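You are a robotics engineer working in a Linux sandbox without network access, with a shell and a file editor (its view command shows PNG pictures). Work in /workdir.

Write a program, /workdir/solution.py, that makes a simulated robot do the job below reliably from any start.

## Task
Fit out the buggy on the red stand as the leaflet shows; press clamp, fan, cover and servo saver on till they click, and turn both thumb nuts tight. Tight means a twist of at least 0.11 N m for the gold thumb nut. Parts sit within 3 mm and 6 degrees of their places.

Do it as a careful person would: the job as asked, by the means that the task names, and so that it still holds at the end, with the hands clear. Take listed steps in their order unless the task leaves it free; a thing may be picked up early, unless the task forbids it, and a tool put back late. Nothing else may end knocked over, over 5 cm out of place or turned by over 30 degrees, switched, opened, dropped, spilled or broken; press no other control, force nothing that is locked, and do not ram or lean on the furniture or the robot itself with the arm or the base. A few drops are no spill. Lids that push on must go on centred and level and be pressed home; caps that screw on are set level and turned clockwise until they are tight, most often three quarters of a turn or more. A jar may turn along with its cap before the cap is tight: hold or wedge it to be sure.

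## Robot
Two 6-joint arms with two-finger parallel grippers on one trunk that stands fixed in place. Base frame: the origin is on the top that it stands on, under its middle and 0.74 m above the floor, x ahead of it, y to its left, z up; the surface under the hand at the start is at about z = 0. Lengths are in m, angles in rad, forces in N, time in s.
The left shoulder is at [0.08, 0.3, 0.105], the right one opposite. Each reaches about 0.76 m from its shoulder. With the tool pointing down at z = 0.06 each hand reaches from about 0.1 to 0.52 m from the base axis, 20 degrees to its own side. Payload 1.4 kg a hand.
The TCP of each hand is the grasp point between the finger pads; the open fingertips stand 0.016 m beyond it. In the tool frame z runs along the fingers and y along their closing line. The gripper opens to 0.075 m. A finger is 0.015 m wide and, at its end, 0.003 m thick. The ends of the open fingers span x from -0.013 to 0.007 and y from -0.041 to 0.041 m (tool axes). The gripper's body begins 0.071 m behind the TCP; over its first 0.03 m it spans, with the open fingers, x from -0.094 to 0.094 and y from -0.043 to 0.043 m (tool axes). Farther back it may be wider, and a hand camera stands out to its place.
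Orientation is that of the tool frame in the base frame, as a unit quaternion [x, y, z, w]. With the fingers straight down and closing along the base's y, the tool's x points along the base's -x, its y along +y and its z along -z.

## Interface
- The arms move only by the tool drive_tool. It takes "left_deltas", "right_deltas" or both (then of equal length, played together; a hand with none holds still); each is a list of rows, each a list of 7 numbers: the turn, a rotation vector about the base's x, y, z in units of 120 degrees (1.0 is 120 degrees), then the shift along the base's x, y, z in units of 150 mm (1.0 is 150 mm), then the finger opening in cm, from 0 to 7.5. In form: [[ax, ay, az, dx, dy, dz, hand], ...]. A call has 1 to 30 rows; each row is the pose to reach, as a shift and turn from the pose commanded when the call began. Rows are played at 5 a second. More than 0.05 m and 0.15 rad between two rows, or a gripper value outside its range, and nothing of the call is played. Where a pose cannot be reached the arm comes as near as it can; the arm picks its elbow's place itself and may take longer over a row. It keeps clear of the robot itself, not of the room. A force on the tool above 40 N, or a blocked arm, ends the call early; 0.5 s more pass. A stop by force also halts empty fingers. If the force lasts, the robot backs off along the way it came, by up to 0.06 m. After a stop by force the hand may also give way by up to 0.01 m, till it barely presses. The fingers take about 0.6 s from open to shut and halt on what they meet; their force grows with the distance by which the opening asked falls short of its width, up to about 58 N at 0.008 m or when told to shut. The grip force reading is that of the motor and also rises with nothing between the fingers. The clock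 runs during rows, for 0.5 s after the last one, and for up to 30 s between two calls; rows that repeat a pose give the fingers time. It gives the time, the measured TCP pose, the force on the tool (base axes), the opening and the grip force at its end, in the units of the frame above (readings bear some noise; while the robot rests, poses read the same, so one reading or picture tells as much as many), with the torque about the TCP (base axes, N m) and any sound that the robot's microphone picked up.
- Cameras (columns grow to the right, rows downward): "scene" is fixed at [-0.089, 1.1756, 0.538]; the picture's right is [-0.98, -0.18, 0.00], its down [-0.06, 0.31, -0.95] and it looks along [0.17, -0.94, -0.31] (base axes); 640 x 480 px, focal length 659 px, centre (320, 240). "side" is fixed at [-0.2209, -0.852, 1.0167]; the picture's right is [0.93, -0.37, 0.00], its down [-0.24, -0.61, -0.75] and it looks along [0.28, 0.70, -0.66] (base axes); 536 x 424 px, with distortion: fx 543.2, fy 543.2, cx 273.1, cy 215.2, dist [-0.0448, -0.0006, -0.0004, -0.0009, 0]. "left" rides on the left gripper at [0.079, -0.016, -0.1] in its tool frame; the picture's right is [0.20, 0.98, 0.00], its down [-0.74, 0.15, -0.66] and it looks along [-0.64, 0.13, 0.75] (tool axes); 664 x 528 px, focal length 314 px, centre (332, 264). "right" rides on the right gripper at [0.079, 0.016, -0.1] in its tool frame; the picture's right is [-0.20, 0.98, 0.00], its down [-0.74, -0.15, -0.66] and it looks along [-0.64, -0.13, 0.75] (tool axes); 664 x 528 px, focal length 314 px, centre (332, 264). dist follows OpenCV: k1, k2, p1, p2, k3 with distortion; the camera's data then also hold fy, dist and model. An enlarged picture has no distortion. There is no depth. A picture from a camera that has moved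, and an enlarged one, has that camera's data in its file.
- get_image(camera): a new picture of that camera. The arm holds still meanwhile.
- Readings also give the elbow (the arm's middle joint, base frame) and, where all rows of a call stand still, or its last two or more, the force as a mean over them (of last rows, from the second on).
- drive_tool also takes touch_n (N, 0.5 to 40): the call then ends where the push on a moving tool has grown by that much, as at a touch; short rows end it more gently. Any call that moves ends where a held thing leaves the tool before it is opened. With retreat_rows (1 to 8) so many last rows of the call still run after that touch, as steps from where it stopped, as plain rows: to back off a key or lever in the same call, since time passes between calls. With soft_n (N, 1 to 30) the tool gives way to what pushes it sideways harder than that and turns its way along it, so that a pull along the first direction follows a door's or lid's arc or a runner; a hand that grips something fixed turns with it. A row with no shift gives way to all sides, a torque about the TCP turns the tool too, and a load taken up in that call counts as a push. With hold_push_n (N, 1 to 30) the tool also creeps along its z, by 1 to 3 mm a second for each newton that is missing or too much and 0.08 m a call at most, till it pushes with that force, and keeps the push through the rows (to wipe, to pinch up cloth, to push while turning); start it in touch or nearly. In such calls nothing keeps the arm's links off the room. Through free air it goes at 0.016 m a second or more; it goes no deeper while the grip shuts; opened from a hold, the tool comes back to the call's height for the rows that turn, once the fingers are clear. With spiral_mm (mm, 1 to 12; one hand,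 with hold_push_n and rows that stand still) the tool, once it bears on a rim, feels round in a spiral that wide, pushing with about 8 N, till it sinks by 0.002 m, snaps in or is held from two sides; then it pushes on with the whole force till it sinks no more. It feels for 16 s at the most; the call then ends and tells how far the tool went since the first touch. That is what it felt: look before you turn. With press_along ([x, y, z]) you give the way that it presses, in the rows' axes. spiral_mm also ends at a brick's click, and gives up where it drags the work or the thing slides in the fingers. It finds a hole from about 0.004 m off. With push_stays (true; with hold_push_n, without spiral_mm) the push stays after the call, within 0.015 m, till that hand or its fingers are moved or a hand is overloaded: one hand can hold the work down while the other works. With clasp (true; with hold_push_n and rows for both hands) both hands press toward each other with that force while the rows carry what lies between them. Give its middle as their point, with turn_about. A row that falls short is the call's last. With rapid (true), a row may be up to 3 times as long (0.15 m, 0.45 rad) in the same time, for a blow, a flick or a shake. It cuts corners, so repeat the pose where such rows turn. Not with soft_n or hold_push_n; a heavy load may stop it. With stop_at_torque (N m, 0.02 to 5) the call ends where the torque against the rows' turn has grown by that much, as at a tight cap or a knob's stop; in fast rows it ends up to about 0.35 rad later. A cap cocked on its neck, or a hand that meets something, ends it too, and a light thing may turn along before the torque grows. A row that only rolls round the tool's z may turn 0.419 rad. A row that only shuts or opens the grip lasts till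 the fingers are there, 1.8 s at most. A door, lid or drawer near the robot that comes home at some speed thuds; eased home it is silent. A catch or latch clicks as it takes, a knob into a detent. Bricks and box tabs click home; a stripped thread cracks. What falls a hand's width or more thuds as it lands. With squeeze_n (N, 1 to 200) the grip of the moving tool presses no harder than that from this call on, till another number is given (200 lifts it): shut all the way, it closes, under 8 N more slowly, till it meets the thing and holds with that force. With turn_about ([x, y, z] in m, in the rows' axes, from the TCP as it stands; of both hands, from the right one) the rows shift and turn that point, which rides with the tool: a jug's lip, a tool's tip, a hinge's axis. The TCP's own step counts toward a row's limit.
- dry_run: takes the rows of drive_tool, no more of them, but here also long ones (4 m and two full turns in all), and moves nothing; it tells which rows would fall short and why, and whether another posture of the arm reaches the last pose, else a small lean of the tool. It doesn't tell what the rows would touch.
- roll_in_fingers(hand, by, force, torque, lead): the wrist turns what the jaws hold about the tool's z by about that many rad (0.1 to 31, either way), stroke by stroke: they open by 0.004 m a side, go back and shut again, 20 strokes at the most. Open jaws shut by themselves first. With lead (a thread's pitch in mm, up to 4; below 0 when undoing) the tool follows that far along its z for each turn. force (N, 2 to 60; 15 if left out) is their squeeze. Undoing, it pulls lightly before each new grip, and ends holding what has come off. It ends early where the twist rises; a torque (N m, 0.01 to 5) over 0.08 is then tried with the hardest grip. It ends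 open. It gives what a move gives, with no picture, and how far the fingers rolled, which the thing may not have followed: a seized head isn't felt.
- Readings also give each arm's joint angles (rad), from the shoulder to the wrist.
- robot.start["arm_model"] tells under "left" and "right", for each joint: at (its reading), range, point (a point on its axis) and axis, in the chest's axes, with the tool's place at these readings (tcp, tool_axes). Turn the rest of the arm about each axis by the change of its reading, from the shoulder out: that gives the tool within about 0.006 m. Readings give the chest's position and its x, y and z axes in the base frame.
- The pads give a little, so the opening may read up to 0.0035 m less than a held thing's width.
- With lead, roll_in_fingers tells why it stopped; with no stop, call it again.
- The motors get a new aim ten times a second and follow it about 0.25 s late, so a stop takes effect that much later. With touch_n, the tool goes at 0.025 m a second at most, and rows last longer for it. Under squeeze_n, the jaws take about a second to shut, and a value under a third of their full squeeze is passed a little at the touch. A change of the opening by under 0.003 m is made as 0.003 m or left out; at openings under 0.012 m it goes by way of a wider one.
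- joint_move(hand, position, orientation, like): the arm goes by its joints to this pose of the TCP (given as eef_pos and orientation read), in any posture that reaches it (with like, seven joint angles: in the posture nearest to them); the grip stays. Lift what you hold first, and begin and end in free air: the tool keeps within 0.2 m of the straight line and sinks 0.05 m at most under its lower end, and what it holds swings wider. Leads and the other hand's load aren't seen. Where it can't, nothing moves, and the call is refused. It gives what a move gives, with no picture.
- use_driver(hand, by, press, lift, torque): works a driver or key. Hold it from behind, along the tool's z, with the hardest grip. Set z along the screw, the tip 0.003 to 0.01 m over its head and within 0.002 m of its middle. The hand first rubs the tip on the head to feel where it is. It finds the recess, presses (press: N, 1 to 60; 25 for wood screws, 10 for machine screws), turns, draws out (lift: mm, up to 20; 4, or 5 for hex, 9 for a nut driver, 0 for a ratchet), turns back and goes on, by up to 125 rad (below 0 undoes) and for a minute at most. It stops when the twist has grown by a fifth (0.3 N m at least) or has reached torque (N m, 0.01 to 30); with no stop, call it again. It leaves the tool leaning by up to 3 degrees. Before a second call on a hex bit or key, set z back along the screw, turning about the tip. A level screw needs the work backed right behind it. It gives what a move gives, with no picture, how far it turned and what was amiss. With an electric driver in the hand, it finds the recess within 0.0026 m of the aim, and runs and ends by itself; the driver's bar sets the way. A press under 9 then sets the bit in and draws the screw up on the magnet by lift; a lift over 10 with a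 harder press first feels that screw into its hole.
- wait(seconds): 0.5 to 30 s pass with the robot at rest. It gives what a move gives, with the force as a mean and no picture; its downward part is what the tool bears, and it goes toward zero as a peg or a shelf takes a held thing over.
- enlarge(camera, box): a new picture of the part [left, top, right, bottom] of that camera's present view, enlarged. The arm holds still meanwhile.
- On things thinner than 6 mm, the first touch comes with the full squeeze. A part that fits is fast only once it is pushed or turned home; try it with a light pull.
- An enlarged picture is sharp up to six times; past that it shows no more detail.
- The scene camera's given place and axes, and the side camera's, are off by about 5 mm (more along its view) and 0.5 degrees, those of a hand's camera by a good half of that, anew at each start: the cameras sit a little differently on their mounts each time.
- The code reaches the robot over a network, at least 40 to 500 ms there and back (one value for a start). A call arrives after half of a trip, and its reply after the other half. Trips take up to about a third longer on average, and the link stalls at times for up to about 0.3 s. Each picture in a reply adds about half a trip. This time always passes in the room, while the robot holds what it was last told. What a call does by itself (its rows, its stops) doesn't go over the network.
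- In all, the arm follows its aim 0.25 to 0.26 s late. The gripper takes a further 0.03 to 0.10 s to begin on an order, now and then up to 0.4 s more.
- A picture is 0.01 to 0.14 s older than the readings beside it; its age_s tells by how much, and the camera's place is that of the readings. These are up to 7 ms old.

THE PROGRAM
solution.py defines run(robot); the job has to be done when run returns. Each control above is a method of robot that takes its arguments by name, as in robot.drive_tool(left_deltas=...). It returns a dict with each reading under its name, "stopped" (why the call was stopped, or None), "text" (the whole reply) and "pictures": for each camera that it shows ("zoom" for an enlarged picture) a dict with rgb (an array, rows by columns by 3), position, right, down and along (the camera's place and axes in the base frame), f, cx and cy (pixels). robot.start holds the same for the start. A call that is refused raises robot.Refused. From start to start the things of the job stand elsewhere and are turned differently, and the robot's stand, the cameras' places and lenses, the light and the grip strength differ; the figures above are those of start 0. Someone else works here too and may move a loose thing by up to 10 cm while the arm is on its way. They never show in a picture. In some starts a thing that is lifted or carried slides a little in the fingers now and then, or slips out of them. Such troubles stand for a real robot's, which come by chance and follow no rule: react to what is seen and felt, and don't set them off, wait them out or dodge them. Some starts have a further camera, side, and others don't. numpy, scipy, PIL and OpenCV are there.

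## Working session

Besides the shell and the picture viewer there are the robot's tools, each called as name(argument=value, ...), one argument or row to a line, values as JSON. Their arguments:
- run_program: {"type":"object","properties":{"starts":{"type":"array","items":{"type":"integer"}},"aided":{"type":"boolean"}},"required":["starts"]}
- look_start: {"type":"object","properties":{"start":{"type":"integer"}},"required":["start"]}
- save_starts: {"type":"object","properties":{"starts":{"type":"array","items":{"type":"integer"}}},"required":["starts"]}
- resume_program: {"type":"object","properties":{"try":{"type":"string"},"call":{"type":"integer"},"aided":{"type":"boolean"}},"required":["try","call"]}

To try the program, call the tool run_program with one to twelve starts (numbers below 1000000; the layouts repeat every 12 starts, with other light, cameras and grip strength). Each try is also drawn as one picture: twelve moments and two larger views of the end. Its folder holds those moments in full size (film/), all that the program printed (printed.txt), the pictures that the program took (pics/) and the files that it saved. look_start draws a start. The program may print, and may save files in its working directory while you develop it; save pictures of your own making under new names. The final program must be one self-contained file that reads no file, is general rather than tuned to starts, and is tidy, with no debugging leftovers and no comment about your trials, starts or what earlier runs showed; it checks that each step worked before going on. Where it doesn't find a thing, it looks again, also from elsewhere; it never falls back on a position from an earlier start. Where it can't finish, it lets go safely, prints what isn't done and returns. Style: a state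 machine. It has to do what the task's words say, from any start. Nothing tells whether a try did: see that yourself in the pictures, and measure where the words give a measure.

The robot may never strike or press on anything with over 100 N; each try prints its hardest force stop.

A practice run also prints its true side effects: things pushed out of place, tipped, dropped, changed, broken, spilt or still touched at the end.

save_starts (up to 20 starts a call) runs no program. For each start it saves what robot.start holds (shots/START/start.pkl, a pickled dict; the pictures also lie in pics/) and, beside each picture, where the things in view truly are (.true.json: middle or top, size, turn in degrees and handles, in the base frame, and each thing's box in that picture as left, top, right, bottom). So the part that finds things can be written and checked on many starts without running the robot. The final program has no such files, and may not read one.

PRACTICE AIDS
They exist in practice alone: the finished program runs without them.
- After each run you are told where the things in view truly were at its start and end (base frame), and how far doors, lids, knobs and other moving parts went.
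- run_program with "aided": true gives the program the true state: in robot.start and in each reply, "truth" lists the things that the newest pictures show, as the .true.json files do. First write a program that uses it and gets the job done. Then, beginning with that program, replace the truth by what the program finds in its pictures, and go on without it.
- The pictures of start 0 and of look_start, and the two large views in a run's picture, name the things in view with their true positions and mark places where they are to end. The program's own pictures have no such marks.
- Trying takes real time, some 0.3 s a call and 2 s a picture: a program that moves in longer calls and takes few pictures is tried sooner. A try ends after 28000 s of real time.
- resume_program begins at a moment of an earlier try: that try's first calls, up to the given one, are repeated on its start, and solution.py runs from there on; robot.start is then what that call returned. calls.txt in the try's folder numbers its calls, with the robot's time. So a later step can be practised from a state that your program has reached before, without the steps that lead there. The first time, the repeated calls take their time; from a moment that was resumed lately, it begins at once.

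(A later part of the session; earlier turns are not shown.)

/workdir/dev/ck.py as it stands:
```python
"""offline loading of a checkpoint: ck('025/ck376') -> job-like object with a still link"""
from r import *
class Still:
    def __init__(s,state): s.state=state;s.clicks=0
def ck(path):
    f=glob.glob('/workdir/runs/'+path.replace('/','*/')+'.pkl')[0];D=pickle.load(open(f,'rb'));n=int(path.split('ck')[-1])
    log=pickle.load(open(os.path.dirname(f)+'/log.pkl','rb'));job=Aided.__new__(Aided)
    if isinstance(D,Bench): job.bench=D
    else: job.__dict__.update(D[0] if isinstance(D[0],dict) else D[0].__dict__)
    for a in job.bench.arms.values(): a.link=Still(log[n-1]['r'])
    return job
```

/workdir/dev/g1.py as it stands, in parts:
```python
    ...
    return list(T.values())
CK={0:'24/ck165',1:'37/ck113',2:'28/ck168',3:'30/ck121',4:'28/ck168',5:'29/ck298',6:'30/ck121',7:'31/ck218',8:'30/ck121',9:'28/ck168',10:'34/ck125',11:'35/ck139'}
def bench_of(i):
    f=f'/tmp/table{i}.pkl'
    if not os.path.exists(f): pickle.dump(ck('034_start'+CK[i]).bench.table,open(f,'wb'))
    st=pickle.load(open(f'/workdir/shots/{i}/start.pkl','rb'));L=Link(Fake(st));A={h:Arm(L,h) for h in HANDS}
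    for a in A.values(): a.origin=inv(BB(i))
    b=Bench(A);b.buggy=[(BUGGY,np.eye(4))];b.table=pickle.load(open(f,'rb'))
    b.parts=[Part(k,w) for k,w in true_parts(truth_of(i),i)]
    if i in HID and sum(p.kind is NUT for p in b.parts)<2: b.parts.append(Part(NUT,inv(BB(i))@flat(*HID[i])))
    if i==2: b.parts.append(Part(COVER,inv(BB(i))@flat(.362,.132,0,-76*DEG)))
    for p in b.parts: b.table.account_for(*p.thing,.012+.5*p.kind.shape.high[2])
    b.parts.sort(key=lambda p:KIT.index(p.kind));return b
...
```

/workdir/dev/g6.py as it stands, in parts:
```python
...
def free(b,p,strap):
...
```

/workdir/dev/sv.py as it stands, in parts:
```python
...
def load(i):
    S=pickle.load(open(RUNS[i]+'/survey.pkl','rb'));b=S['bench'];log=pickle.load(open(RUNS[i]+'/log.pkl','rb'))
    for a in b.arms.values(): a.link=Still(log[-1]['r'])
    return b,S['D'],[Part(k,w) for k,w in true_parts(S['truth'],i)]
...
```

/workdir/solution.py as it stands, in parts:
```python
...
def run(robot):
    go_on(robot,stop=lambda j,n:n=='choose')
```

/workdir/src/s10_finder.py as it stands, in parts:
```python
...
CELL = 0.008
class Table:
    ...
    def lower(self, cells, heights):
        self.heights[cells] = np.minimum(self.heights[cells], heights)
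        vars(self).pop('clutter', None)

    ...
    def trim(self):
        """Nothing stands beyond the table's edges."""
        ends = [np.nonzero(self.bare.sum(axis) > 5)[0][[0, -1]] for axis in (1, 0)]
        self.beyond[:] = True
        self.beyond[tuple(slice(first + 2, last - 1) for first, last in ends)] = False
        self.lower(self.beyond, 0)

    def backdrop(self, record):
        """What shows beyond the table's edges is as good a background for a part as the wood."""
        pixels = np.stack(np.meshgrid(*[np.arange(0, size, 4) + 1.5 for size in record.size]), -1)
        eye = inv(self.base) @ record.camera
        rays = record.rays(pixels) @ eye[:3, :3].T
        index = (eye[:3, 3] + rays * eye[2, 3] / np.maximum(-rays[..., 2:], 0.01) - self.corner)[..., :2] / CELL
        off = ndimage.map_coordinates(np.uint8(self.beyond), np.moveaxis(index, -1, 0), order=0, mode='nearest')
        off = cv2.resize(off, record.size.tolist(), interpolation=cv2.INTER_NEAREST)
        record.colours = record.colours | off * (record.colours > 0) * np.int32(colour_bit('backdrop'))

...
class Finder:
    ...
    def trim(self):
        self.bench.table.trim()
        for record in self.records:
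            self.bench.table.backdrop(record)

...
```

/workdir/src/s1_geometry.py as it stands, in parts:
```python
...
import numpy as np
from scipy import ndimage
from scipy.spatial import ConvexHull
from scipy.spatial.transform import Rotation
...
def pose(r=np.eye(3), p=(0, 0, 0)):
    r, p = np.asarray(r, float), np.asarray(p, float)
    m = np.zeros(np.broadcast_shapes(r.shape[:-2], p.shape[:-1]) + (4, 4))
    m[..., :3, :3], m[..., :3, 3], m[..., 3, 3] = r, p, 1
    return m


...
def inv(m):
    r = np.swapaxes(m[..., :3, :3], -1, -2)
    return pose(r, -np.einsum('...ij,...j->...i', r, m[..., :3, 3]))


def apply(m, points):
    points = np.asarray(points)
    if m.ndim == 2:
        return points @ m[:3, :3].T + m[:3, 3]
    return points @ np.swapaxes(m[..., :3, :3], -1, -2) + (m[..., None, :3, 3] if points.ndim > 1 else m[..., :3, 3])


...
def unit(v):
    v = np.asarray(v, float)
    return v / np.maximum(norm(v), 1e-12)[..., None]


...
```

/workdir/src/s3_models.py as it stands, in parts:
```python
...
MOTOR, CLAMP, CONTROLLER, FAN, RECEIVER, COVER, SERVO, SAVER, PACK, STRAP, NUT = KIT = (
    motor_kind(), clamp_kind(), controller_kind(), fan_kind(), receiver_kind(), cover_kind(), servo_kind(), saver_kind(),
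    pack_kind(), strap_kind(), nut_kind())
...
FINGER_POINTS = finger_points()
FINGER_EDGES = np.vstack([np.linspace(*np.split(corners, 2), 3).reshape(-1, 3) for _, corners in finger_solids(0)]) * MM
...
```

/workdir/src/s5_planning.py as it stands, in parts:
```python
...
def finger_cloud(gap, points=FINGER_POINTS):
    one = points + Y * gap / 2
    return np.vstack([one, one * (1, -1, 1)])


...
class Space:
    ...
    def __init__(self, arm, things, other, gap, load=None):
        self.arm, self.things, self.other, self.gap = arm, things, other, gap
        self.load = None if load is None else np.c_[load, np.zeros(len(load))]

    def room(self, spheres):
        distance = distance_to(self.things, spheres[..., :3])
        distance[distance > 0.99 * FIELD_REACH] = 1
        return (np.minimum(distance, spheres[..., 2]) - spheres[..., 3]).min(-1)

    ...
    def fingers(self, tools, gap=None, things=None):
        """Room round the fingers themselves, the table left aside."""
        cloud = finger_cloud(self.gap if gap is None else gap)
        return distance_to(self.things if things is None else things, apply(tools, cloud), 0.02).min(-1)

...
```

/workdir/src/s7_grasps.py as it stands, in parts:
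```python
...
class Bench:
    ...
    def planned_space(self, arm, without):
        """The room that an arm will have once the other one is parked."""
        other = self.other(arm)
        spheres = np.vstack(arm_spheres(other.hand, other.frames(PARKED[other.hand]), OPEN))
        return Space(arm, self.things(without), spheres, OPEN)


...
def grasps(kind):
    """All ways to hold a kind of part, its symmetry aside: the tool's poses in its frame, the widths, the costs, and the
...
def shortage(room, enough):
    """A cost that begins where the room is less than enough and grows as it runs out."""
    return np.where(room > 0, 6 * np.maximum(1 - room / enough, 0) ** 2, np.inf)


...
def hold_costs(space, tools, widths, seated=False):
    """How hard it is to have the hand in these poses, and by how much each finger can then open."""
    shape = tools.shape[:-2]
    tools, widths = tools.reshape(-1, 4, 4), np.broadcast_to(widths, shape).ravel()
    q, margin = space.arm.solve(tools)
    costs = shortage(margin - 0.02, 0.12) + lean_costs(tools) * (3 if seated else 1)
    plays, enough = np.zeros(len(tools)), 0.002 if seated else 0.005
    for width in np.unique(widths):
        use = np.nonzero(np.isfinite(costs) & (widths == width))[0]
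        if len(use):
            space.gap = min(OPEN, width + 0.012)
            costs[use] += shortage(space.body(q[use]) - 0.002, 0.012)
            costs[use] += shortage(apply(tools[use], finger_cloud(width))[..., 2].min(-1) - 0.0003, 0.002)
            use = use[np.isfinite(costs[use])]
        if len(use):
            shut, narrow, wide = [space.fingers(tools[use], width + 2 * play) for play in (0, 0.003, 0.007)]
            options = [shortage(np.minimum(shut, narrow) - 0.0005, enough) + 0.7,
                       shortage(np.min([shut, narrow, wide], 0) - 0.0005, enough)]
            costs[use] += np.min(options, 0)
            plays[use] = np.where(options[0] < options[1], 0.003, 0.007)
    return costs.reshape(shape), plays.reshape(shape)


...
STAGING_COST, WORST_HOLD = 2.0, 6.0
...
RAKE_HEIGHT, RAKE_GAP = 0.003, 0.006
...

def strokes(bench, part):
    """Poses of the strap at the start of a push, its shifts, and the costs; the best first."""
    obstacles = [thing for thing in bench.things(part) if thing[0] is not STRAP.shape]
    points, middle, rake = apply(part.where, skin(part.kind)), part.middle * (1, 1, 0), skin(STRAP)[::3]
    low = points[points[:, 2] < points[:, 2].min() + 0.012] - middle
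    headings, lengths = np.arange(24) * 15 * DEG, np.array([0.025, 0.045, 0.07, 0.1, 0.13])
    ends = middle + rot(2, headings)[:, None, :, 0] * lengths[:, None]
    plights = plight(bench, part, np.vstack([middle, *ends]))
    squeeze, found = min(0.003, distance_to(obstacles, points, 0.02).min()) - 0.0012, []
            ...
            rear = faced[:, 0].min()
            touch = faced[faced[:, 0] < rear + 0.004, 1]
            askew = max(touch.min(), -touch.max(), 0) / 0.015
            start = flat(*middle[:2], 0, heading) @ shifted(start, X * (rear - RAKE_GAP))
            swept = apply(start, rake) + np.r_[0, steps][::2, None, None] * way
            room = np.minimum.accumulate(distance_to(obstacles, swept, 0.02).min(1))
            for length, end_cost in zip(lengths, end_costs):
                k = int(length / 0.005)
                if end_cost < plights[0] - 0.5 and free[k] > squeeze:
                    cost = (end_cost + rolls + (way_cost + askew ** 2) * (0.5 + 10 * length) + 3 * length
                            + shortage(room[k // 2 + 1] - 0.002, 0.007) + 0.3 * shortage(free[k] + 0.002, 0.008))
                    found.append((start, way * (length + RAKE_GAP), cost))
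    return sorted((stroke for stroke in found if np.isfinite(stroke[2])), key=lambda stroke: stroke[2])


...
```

View /workdir/pics/a.png

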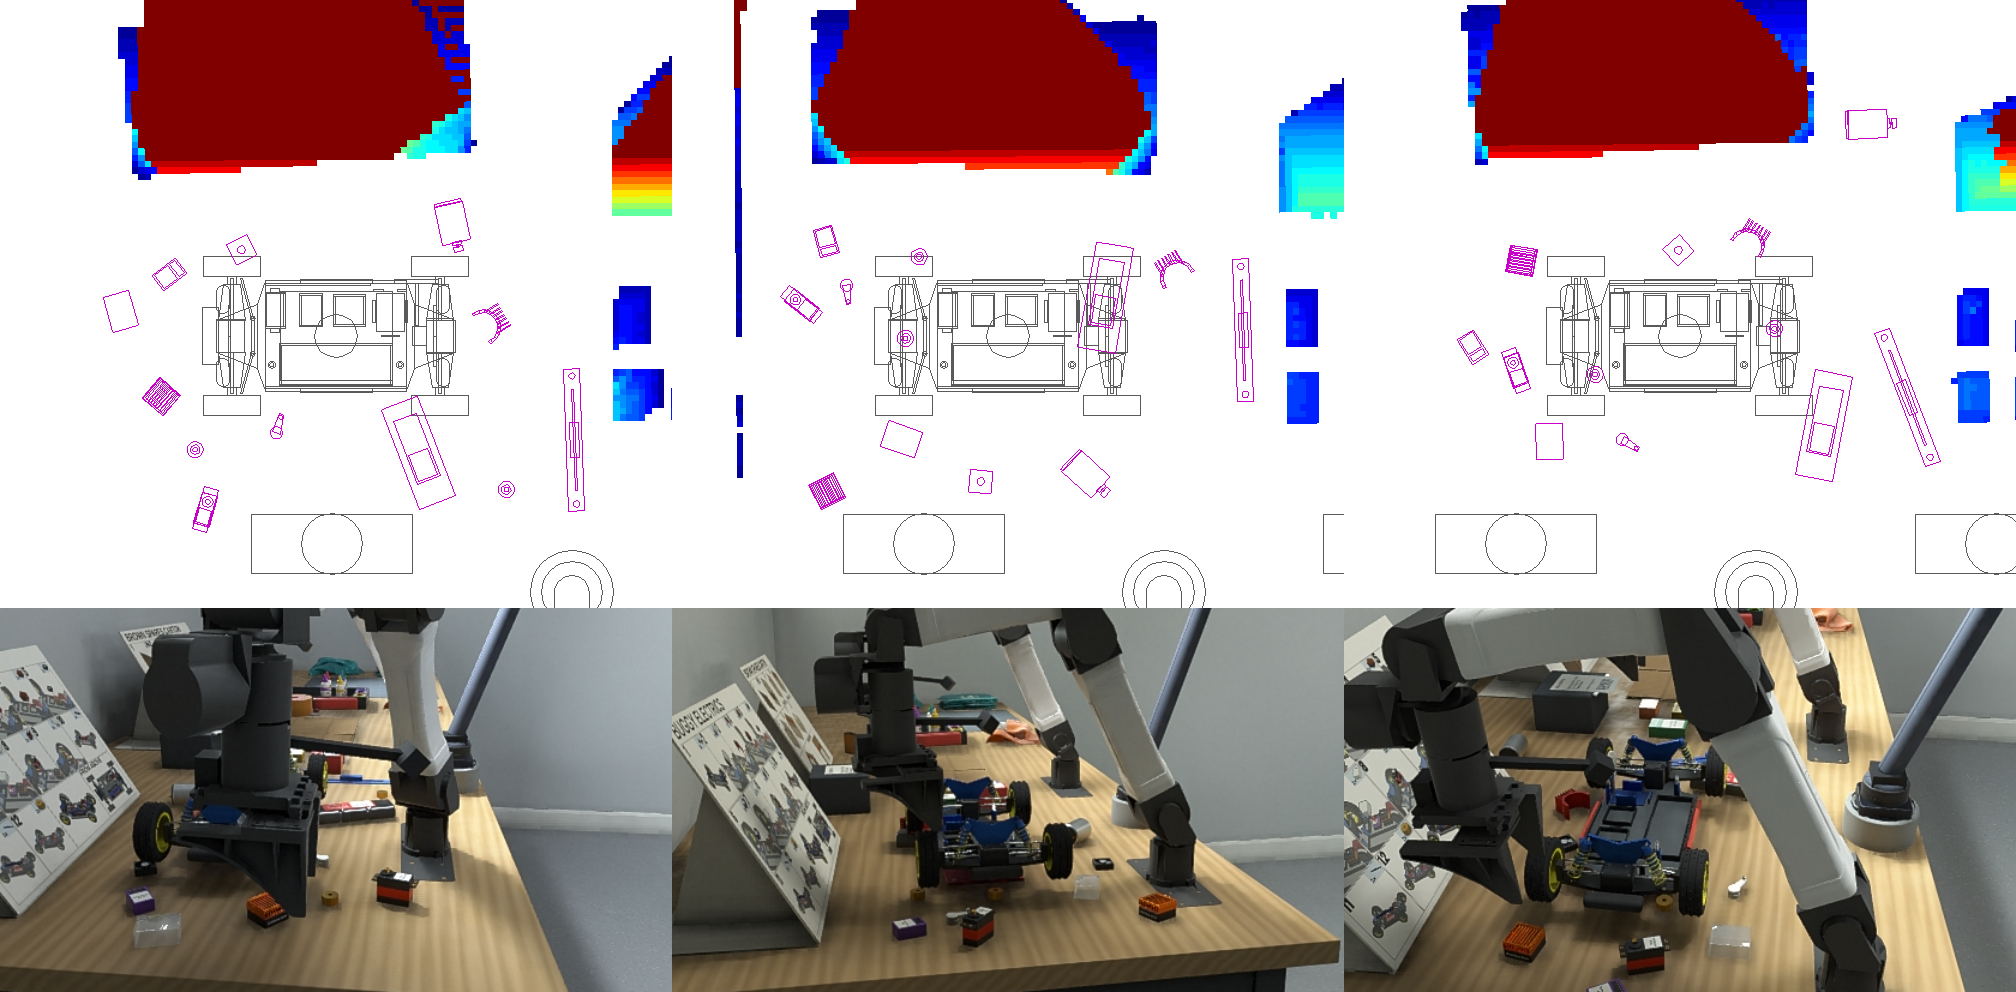

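```bash
cd /workdir; python - <<'E'
import sys;sys.path[:0]=['/workdir/dev']
from g1 import *
for i in range(12):
    T={}
    for f in glob.glob(f'/workdir/shots/{i}/pics/*.true.json'):
        for t in json.load(open(f))['things']:
            if 'leaflet' in t['name'] or 'sheet' in t['name'] or 'card' in t['name']: T[t['name']]=t
    for t in T.values():
        if 'buggy' in t['name']: print(i,(apply(inv(BB(i)),t['centre'])*1000).round(),{k:v for k,v in t.items() if k in('size','yaw','tilt','foot_top_z')})
E
```

```text
(no output)
```

```bash
cd /workdir; python - <<'E'
import sys;sys.path[:0]=['/workdir/dev']
from g1 import *
for d in sorted(glob.glob('runs/03[1-4]*')):
    if not os.path.exists(d+'/log.pkl'): continue
    st=int(d.split('start')[-1]);t=next((t for e in pickle.load(open(d+'/log.pkl','rb')) if e for t in e['r'].get('truth') or [] if 'buggy leaflet' in t['name']),None)
    if t: print(st%12,(apply(inv(BB(st)),t['centre'])*1000).round(),[v for k,v in t.items() if k in('size','yaw','tilt','foot_top_z')])
E
```

```text
2 [325.  58. 133.] [[0.42, 0.193, 0.265], -97.0, 0, [0.0, 0.265]]
3 [328.  68. 133.] [[0.42, 0.193, 0.265], -90.0, 0, [0.0, 0.265]]
4 [317.  71. 133.] [[0.42, 0.193, 0.265], -84.0, 0, [0.0, 0.265]]
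5 [310.  30. 133.] [[0.42, 0.193, 0.265], -92.0, 0, [0.0, 0.265]]
1 [315.  47. 133.] [[0.42, 0.193, 0.265], -85.0, 0, [0.0, 0.265]]
8 [336.  14. 133.] [[0.42, 0.193, 0.265], -86.0, 0, [0.0, 0.265]]
9 [333. -73. 133.] [[0.42, 0.193, 0.265], -92.0, 0, [0.0, 0.265]]
10 [312. -23. 133.] [[0.42, 0.193, 0.265], -87.0, 0, [0.0, 0.265]]
11 [316.  -4. 133.] [[0.42, 0.193, 0.265], -94.0, 0, [0.0, 0.265]]
0 [325.  -3. 133.] [[0.42, 0.193, 0.265], -90.0, 0, [0.0, 0.265]]
7 [339.   7. 133.] [[0.42, 0.193, 0.265], -93.0, 0, [0.0, 0.265]]
0 [325.  -3. 133.] [[0.42, 0.193, 0.265], -90.0, 0, [0.0, 0.265]]
4 [317.  71. 133.] [[0.42, 0.193, 0.265], -84.0, 0, [0.0, 0.265]]
5 [310.  30. 133.] [[0.42, 0.193, 0.265], -92.0, 0, [0.0, 0.265]]
6 [329.  50. 133.] [[0.42, 0.193, 0.265], -86.0, 0, [0.0, 0.265]]
7 [339.   7. 133.] [[0.42, 0.193, 0.265], -93.0, 0, [0.0, 0.265]]
10 [312. -23. 133.] [[0.42, 0.193, 0.265], -87.0, 0, [0.0, 0.265]]
11 [316.  -4. 133.] [[0.42, 0.193, 0.265], -94.0, 0, [0.0, 0.265]]
1 [315.  47. 133.] [[0.42, 0.193, 0.265], -85.0, 0, [0.0, 0.265]]
```

```bash
cd /workdir; python - <<'E'
p='src/s10_finder.py';s=open(p).read()
s=s.replace('''    def backdrop(self, record):''','''    def lean_back(self):
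        """The wall that seems to stand behind the buggy is the leaflet's easel, which leans back by 30 degrees."""
        deep = ndimage.binary_opening(self.heights > 0.1, np.ones((10, 1)))
        fronts, columns = deep.argmax(0), np.arange(deep.shape[1])
        middle = (np.abs(self.cells[fronts, columns, 1]) < 0.13) & deep.any(0)
        if middle.sum() > 20:
            line = np.polyval(stats.siegelslopes(fronts[middle], columns[middle]), columns)
            runs = ndimage.label(ndimage.binary_closing(deep.any(0) & (fronts > line - 2.5), np.ones(8)))[0]
            depth = (np.arange(len(deep))[:, None] - line) * CELL
            easel = (runs == np.median(runs[middle])) & (runs > 0) & (depth > -2 * CELL)
            self.lower(easel, np.clip(0.02 + 1.8 * depth[easel], 0.015, 0.3))

    def backdrop(self, record):''')
s=s.replace("        self.bench.table.trim()\n","        self.bench.table.trim()\n        self.bench.table.lean_back()\n")
open(p,'w').write(s)
p='src/s1_geometry.py';s=open(p).read()
s=s.replace("from scipy import ndimage\n","from scipy import ndimage, stats\n")
open(p,'w').write(s)
p='src/s5_planning.py';s=open(p).read()
s=s.replace("self.arm, self.things, self.other, self.gap = arm, things, other, gap\n","self.arm, self.things, self.other, self.gap, self.outline = arm, things, other, gap, FINGER_POINTS\n")
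s=s.replace("cloud = finger_cloud(self.gap if gap is None else gap)","cloud = finger_cloud(self.gap if gap is None else gap, self.outline)")
open(p,'w').write(s)
p='src/s7_grasps.py';s=open(p).read()
s=s.replace("apply(tools[use], finger_cloud(width))[..., 2]","apply(tools[use], finger_cloud(width, FINGER_EDGES))[..., 2]")
s=s.replace('''def strokes(bench, part):''','''def handiness(bench, part, places):
    """A quick guess at the cost of the best grasp of a part at each of some places."""
    tools, widths, costs, _ = grasps(part.kind)
    some = np.nonzero(costs < 1.2)[0][::3] if len(costs) < 200 else np.nonzero(costs < 0.2)[0][::2]
    places, best = places[:, None] @ part.kind.alike[::max(1, part.kind.turns // 8)], np.inf
    for arm in bench.arms.values():
        space = bench.planned_space(arm, part)
        space.outline = FINGER_POINTS[::6]
        best = np.minimum(best, [(hold_costs(space, place[:, None] @ tools[some], widths[some])[0] + costs[some]).min()
                                 for place in places])
    return best


def strokes(bench, part):''')
s=s.replace('''                if end_cost < plights[0] - 0.5 and free[k] > squeeze:
                    cost = (end_cost + rolls + (way_cost + askew ** 2) * (0.5 + 10 * length) + 3 * length
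                            + shortage(room[k // 2 + 1] - 0.002, 0.007) + 0.3 * shortage(free[k] + 0.002, 0.008))
                    found.append((start, way * (length + RAKE_GAP), cost))
    return sorted((stroke for stroke in found if np.isfinite(stroke[2])), key=lambda stroke: stroke[2])
''','''                cost = (0.7 * end_cost + rolls + (way_cost + askew ** 2) * (0.5 + 10 * length) + 3 * length
                        + shortage(room[k // 2 + 1] - 0.002, 0.007) + 0.3 * shortage(free[k] + 0.002, 0.008))
                if end_cost < plights[0] + 1 and free[k] > squeeze and np.isfinite(cost):
                    found.append((start, way * length, cost, end_cost < plights[0] - 0.7))
    shifts = list({tuple(shift) for _, shift, *_ in found})
    after = dict(zip(shifts, handiness(bench, part, pose(p=shifts) @ part.where))) if found else {}
    found = [(start, shift + unit(shift) * RAKE_GAP, cost + min(after[tuple(shift)], 12))
             for start, shift, cost, gains in found if gains or after[tuple(shift)] < WORST_HOLD]
    return sorted(found, key=lambda stroke: stroke[2])
''')
open(p,'w').write(s)
p='dev/g1.py';s=open(p).read()
s=s.replace("b.table=pickle.load(open(f,'rb'))\n","b.table=pickle.load(open(f,'rb'));b.table.lean_back()\n").replace("2:'28/ck168',3:'30/ck121'","2:'30/ck121',3:'30/ck121'").replace("9:'28/ck168'","9:'24/ck165'")
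open(p,'w').write(s)
E
rm /tmp/table*.pkl; python - <<'E'
import sys;sys.path[:0]=['/workdir/dev']
from g6 import *
import cProfile,pstats,resource
print(resource.getrusage(0).ru_maxrss//1024,len(FINGER_POINTS))
for i in (1,5,6):
    b=bench_of(i);T=b.table;print([int(1000*ndimage.map_coordinates(T.heights,((apply(inv(T.base),[[x,0,0]])-T.corner)[:,:2]/CELL).T,order=0)[0]) for x in np.arange(.19,.4,.02)])
b=bench_of(5);strap=next(p for p in b.parts if p.kind is STRAP);p=next(p for p in b.parts if p.kind is PACK)
cProfile.run('free(b,p,strap)','/tmp/prof');pstats.Stats('/tmp/prof').sort_stats('cumtime').print_stats(22)
E
```

```text
123 433
[0, 0, 39, 67, 110, 139, 182, 211, 254, 283, 300]
[0, 20, 48, 92, 120, 164, 192, 236, 264, 300, 300]
[0, 0, 0, 44, 72, 116, 144, 188, 216, 260, 288]
  rake pack [  48. -122.] inf [l 1.4/24>19.9/24] by [-16. -27.] strap [   0. -260.] 26s
  rake pack [  35. -144.] inf [r 0.2/12>18.5/12] by [73. 20.] strap [   0. -260.] 7s
  rake pack [ 103. -126.] inf [l 0.0/0>0.0/0 at [ -50. -260.]] [l 0.8/12>16.7/12] by [27. 15.] strap [ -50. -260.] 41s
  rake pack [ 125. -113.] inf NO MOVE 3 1s
Sun Dec 27 12:14:41 2026    /tmp/prof

         27488475 function calls (27488367 primitive calls) in 77.126 seconds

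   Ordered by: cumulative time
   List reduced from 362 to 22 due to restriction <22>

   ncalls  tottime  percall  cumtime  percall filename:lineno(function)
        1    0.000    0.000   77.126   77.126 {built-in method builtins.exec}
        1    0.000    0.000   77.126   77.126 <string>:1(<module>)
        1    0.001    0.001   77.126   77.126 /workdir/dev/g6.py:12(free)
        4    0.000    0.000   66.094   16.523 /workdir/dev/g6.py:3(bring)
        5    0.001    0.000   66.093   13.219 /workdir/dev/g6.py:16(<lambda>)
        5    0.000    0.000   64.886   12.977 /workdir/src/s7_grasps.py:509(rake_move)
        5    0.000    0.000   58.945   11.789 /workdir/src/s7_grasps.py:384(next_move)
   167/81    0.003    0.000   52.544    0.649 /workdir/src/s7_grasps.py:220(cheapest)
      236    0.001    0.000   51.960    0.220 /workdir/src/s7_grasps.py:242(hold)
      162    0.001    0.000   51.953    0.321 /workdir/src/s7_grasps.py:244(exact)
      335    0.158    0.000   51.646    0.154 /workdir/src/s7_grasps.py:170(way_out)
       68    0.001    0.000   46.884    0.689 /workdir/src/s7_grasps.py:505(work_out)
       68    0.003    0.000   46.884    0.689 /workdir/src/s7_grasps.py:461(__init__)
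       10    0.000    0.000   42.247    4.225 /workdir/src/s7_grasps.py:376(direct_move)
       43    0.000    0.000   42.247    0.982 /workdir/src/s7_grasps.py:377(exact)
    36364   11.486    0.000   40.401    0.001 /workdir/src/s5_planning.py:7(distance_to)
     4753    0.147    0.000   36.908    0.008 /workdir/src/s5_planning.py:92(all)
     5943    0.246    0.000   28.362    0.005 /workdir/src/s5_planning.py:76(body)
        6    0.015    0.003   24.050    4.008 /workdir/src/s7_grasps.py:345(staged_move)
    27229    0.321    0.000   20.151    0.001 /workdir/src/s5_planning.py:71(room)
      325    0.050    0.000   18.546    0.057 /workdir/src/s7_grasps.py:126(hold_costs)
     1266    0.010    0.000   16.077    0.013 /workdir/src/s5_planning.py:87(fingers)
```

```bash
cd /workdir && wc -l src/*.py dev/*.py | tail -60
```

```text
   179 src/s1_geometry.py
   191 src/s2_shapes.py
   223 src/s3_models.py
   341 src/s4_vision.py
   141 src/s5_planning.py
   278 src/s6_arm.py
   517 src/s7_grasps.py
   122 src/s8_sighting.py
   266 src/s9_handling.py
    19 dev/b1.py
    21 dev/b2.py
    40 dev/b3.py
    18 dev/c1.py
    24 dev/c2.py
    22 dev/c3.py
    14 dev/c4.py
    29 dev/c5.py
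    11 dev/ck.py
    22 dev/d1.py
    21 dev/d2.py
    23 dev/d3.py
    27 dev/d4.py
     4 dev/d5.py
    31 dev/d6.py
    15 dev/d7.py
     7 dev/dry.py
    12 dev/e1.py
    15 dev/e2.py
     8 dev/e3.py
    25 dev/e4.py
    26 dev/f1.py
    25 dev/g1.py
    28 dev/g2.py
     7 dev/g3.py
    13 dev/g4.py
     9 dev/g5.py
    31 dev/g6.py
    13 dev/g7.py
    36 dev/h1.py
    12 dev/h2.py
    19 dev/k1.py
     6 dev/l.py
    31 dev/layouts.py
    94 dev/lib0.py
     7 dev/m.py
    13 dev/mont.py
     8 dev/p0.py
    69 dev/p1.py
    13 dev/p2.py
    70 dev/r.py
     7 dev/s1.py
    11 dev/sv.py
    90 dev/t2.py
    27 dev/tools.py
     8 dev/truths.py
     7 dev/u1.py
    17 dev/u2.py
    97 dev/x.py
    82 dev/y.py
  3996 total
```

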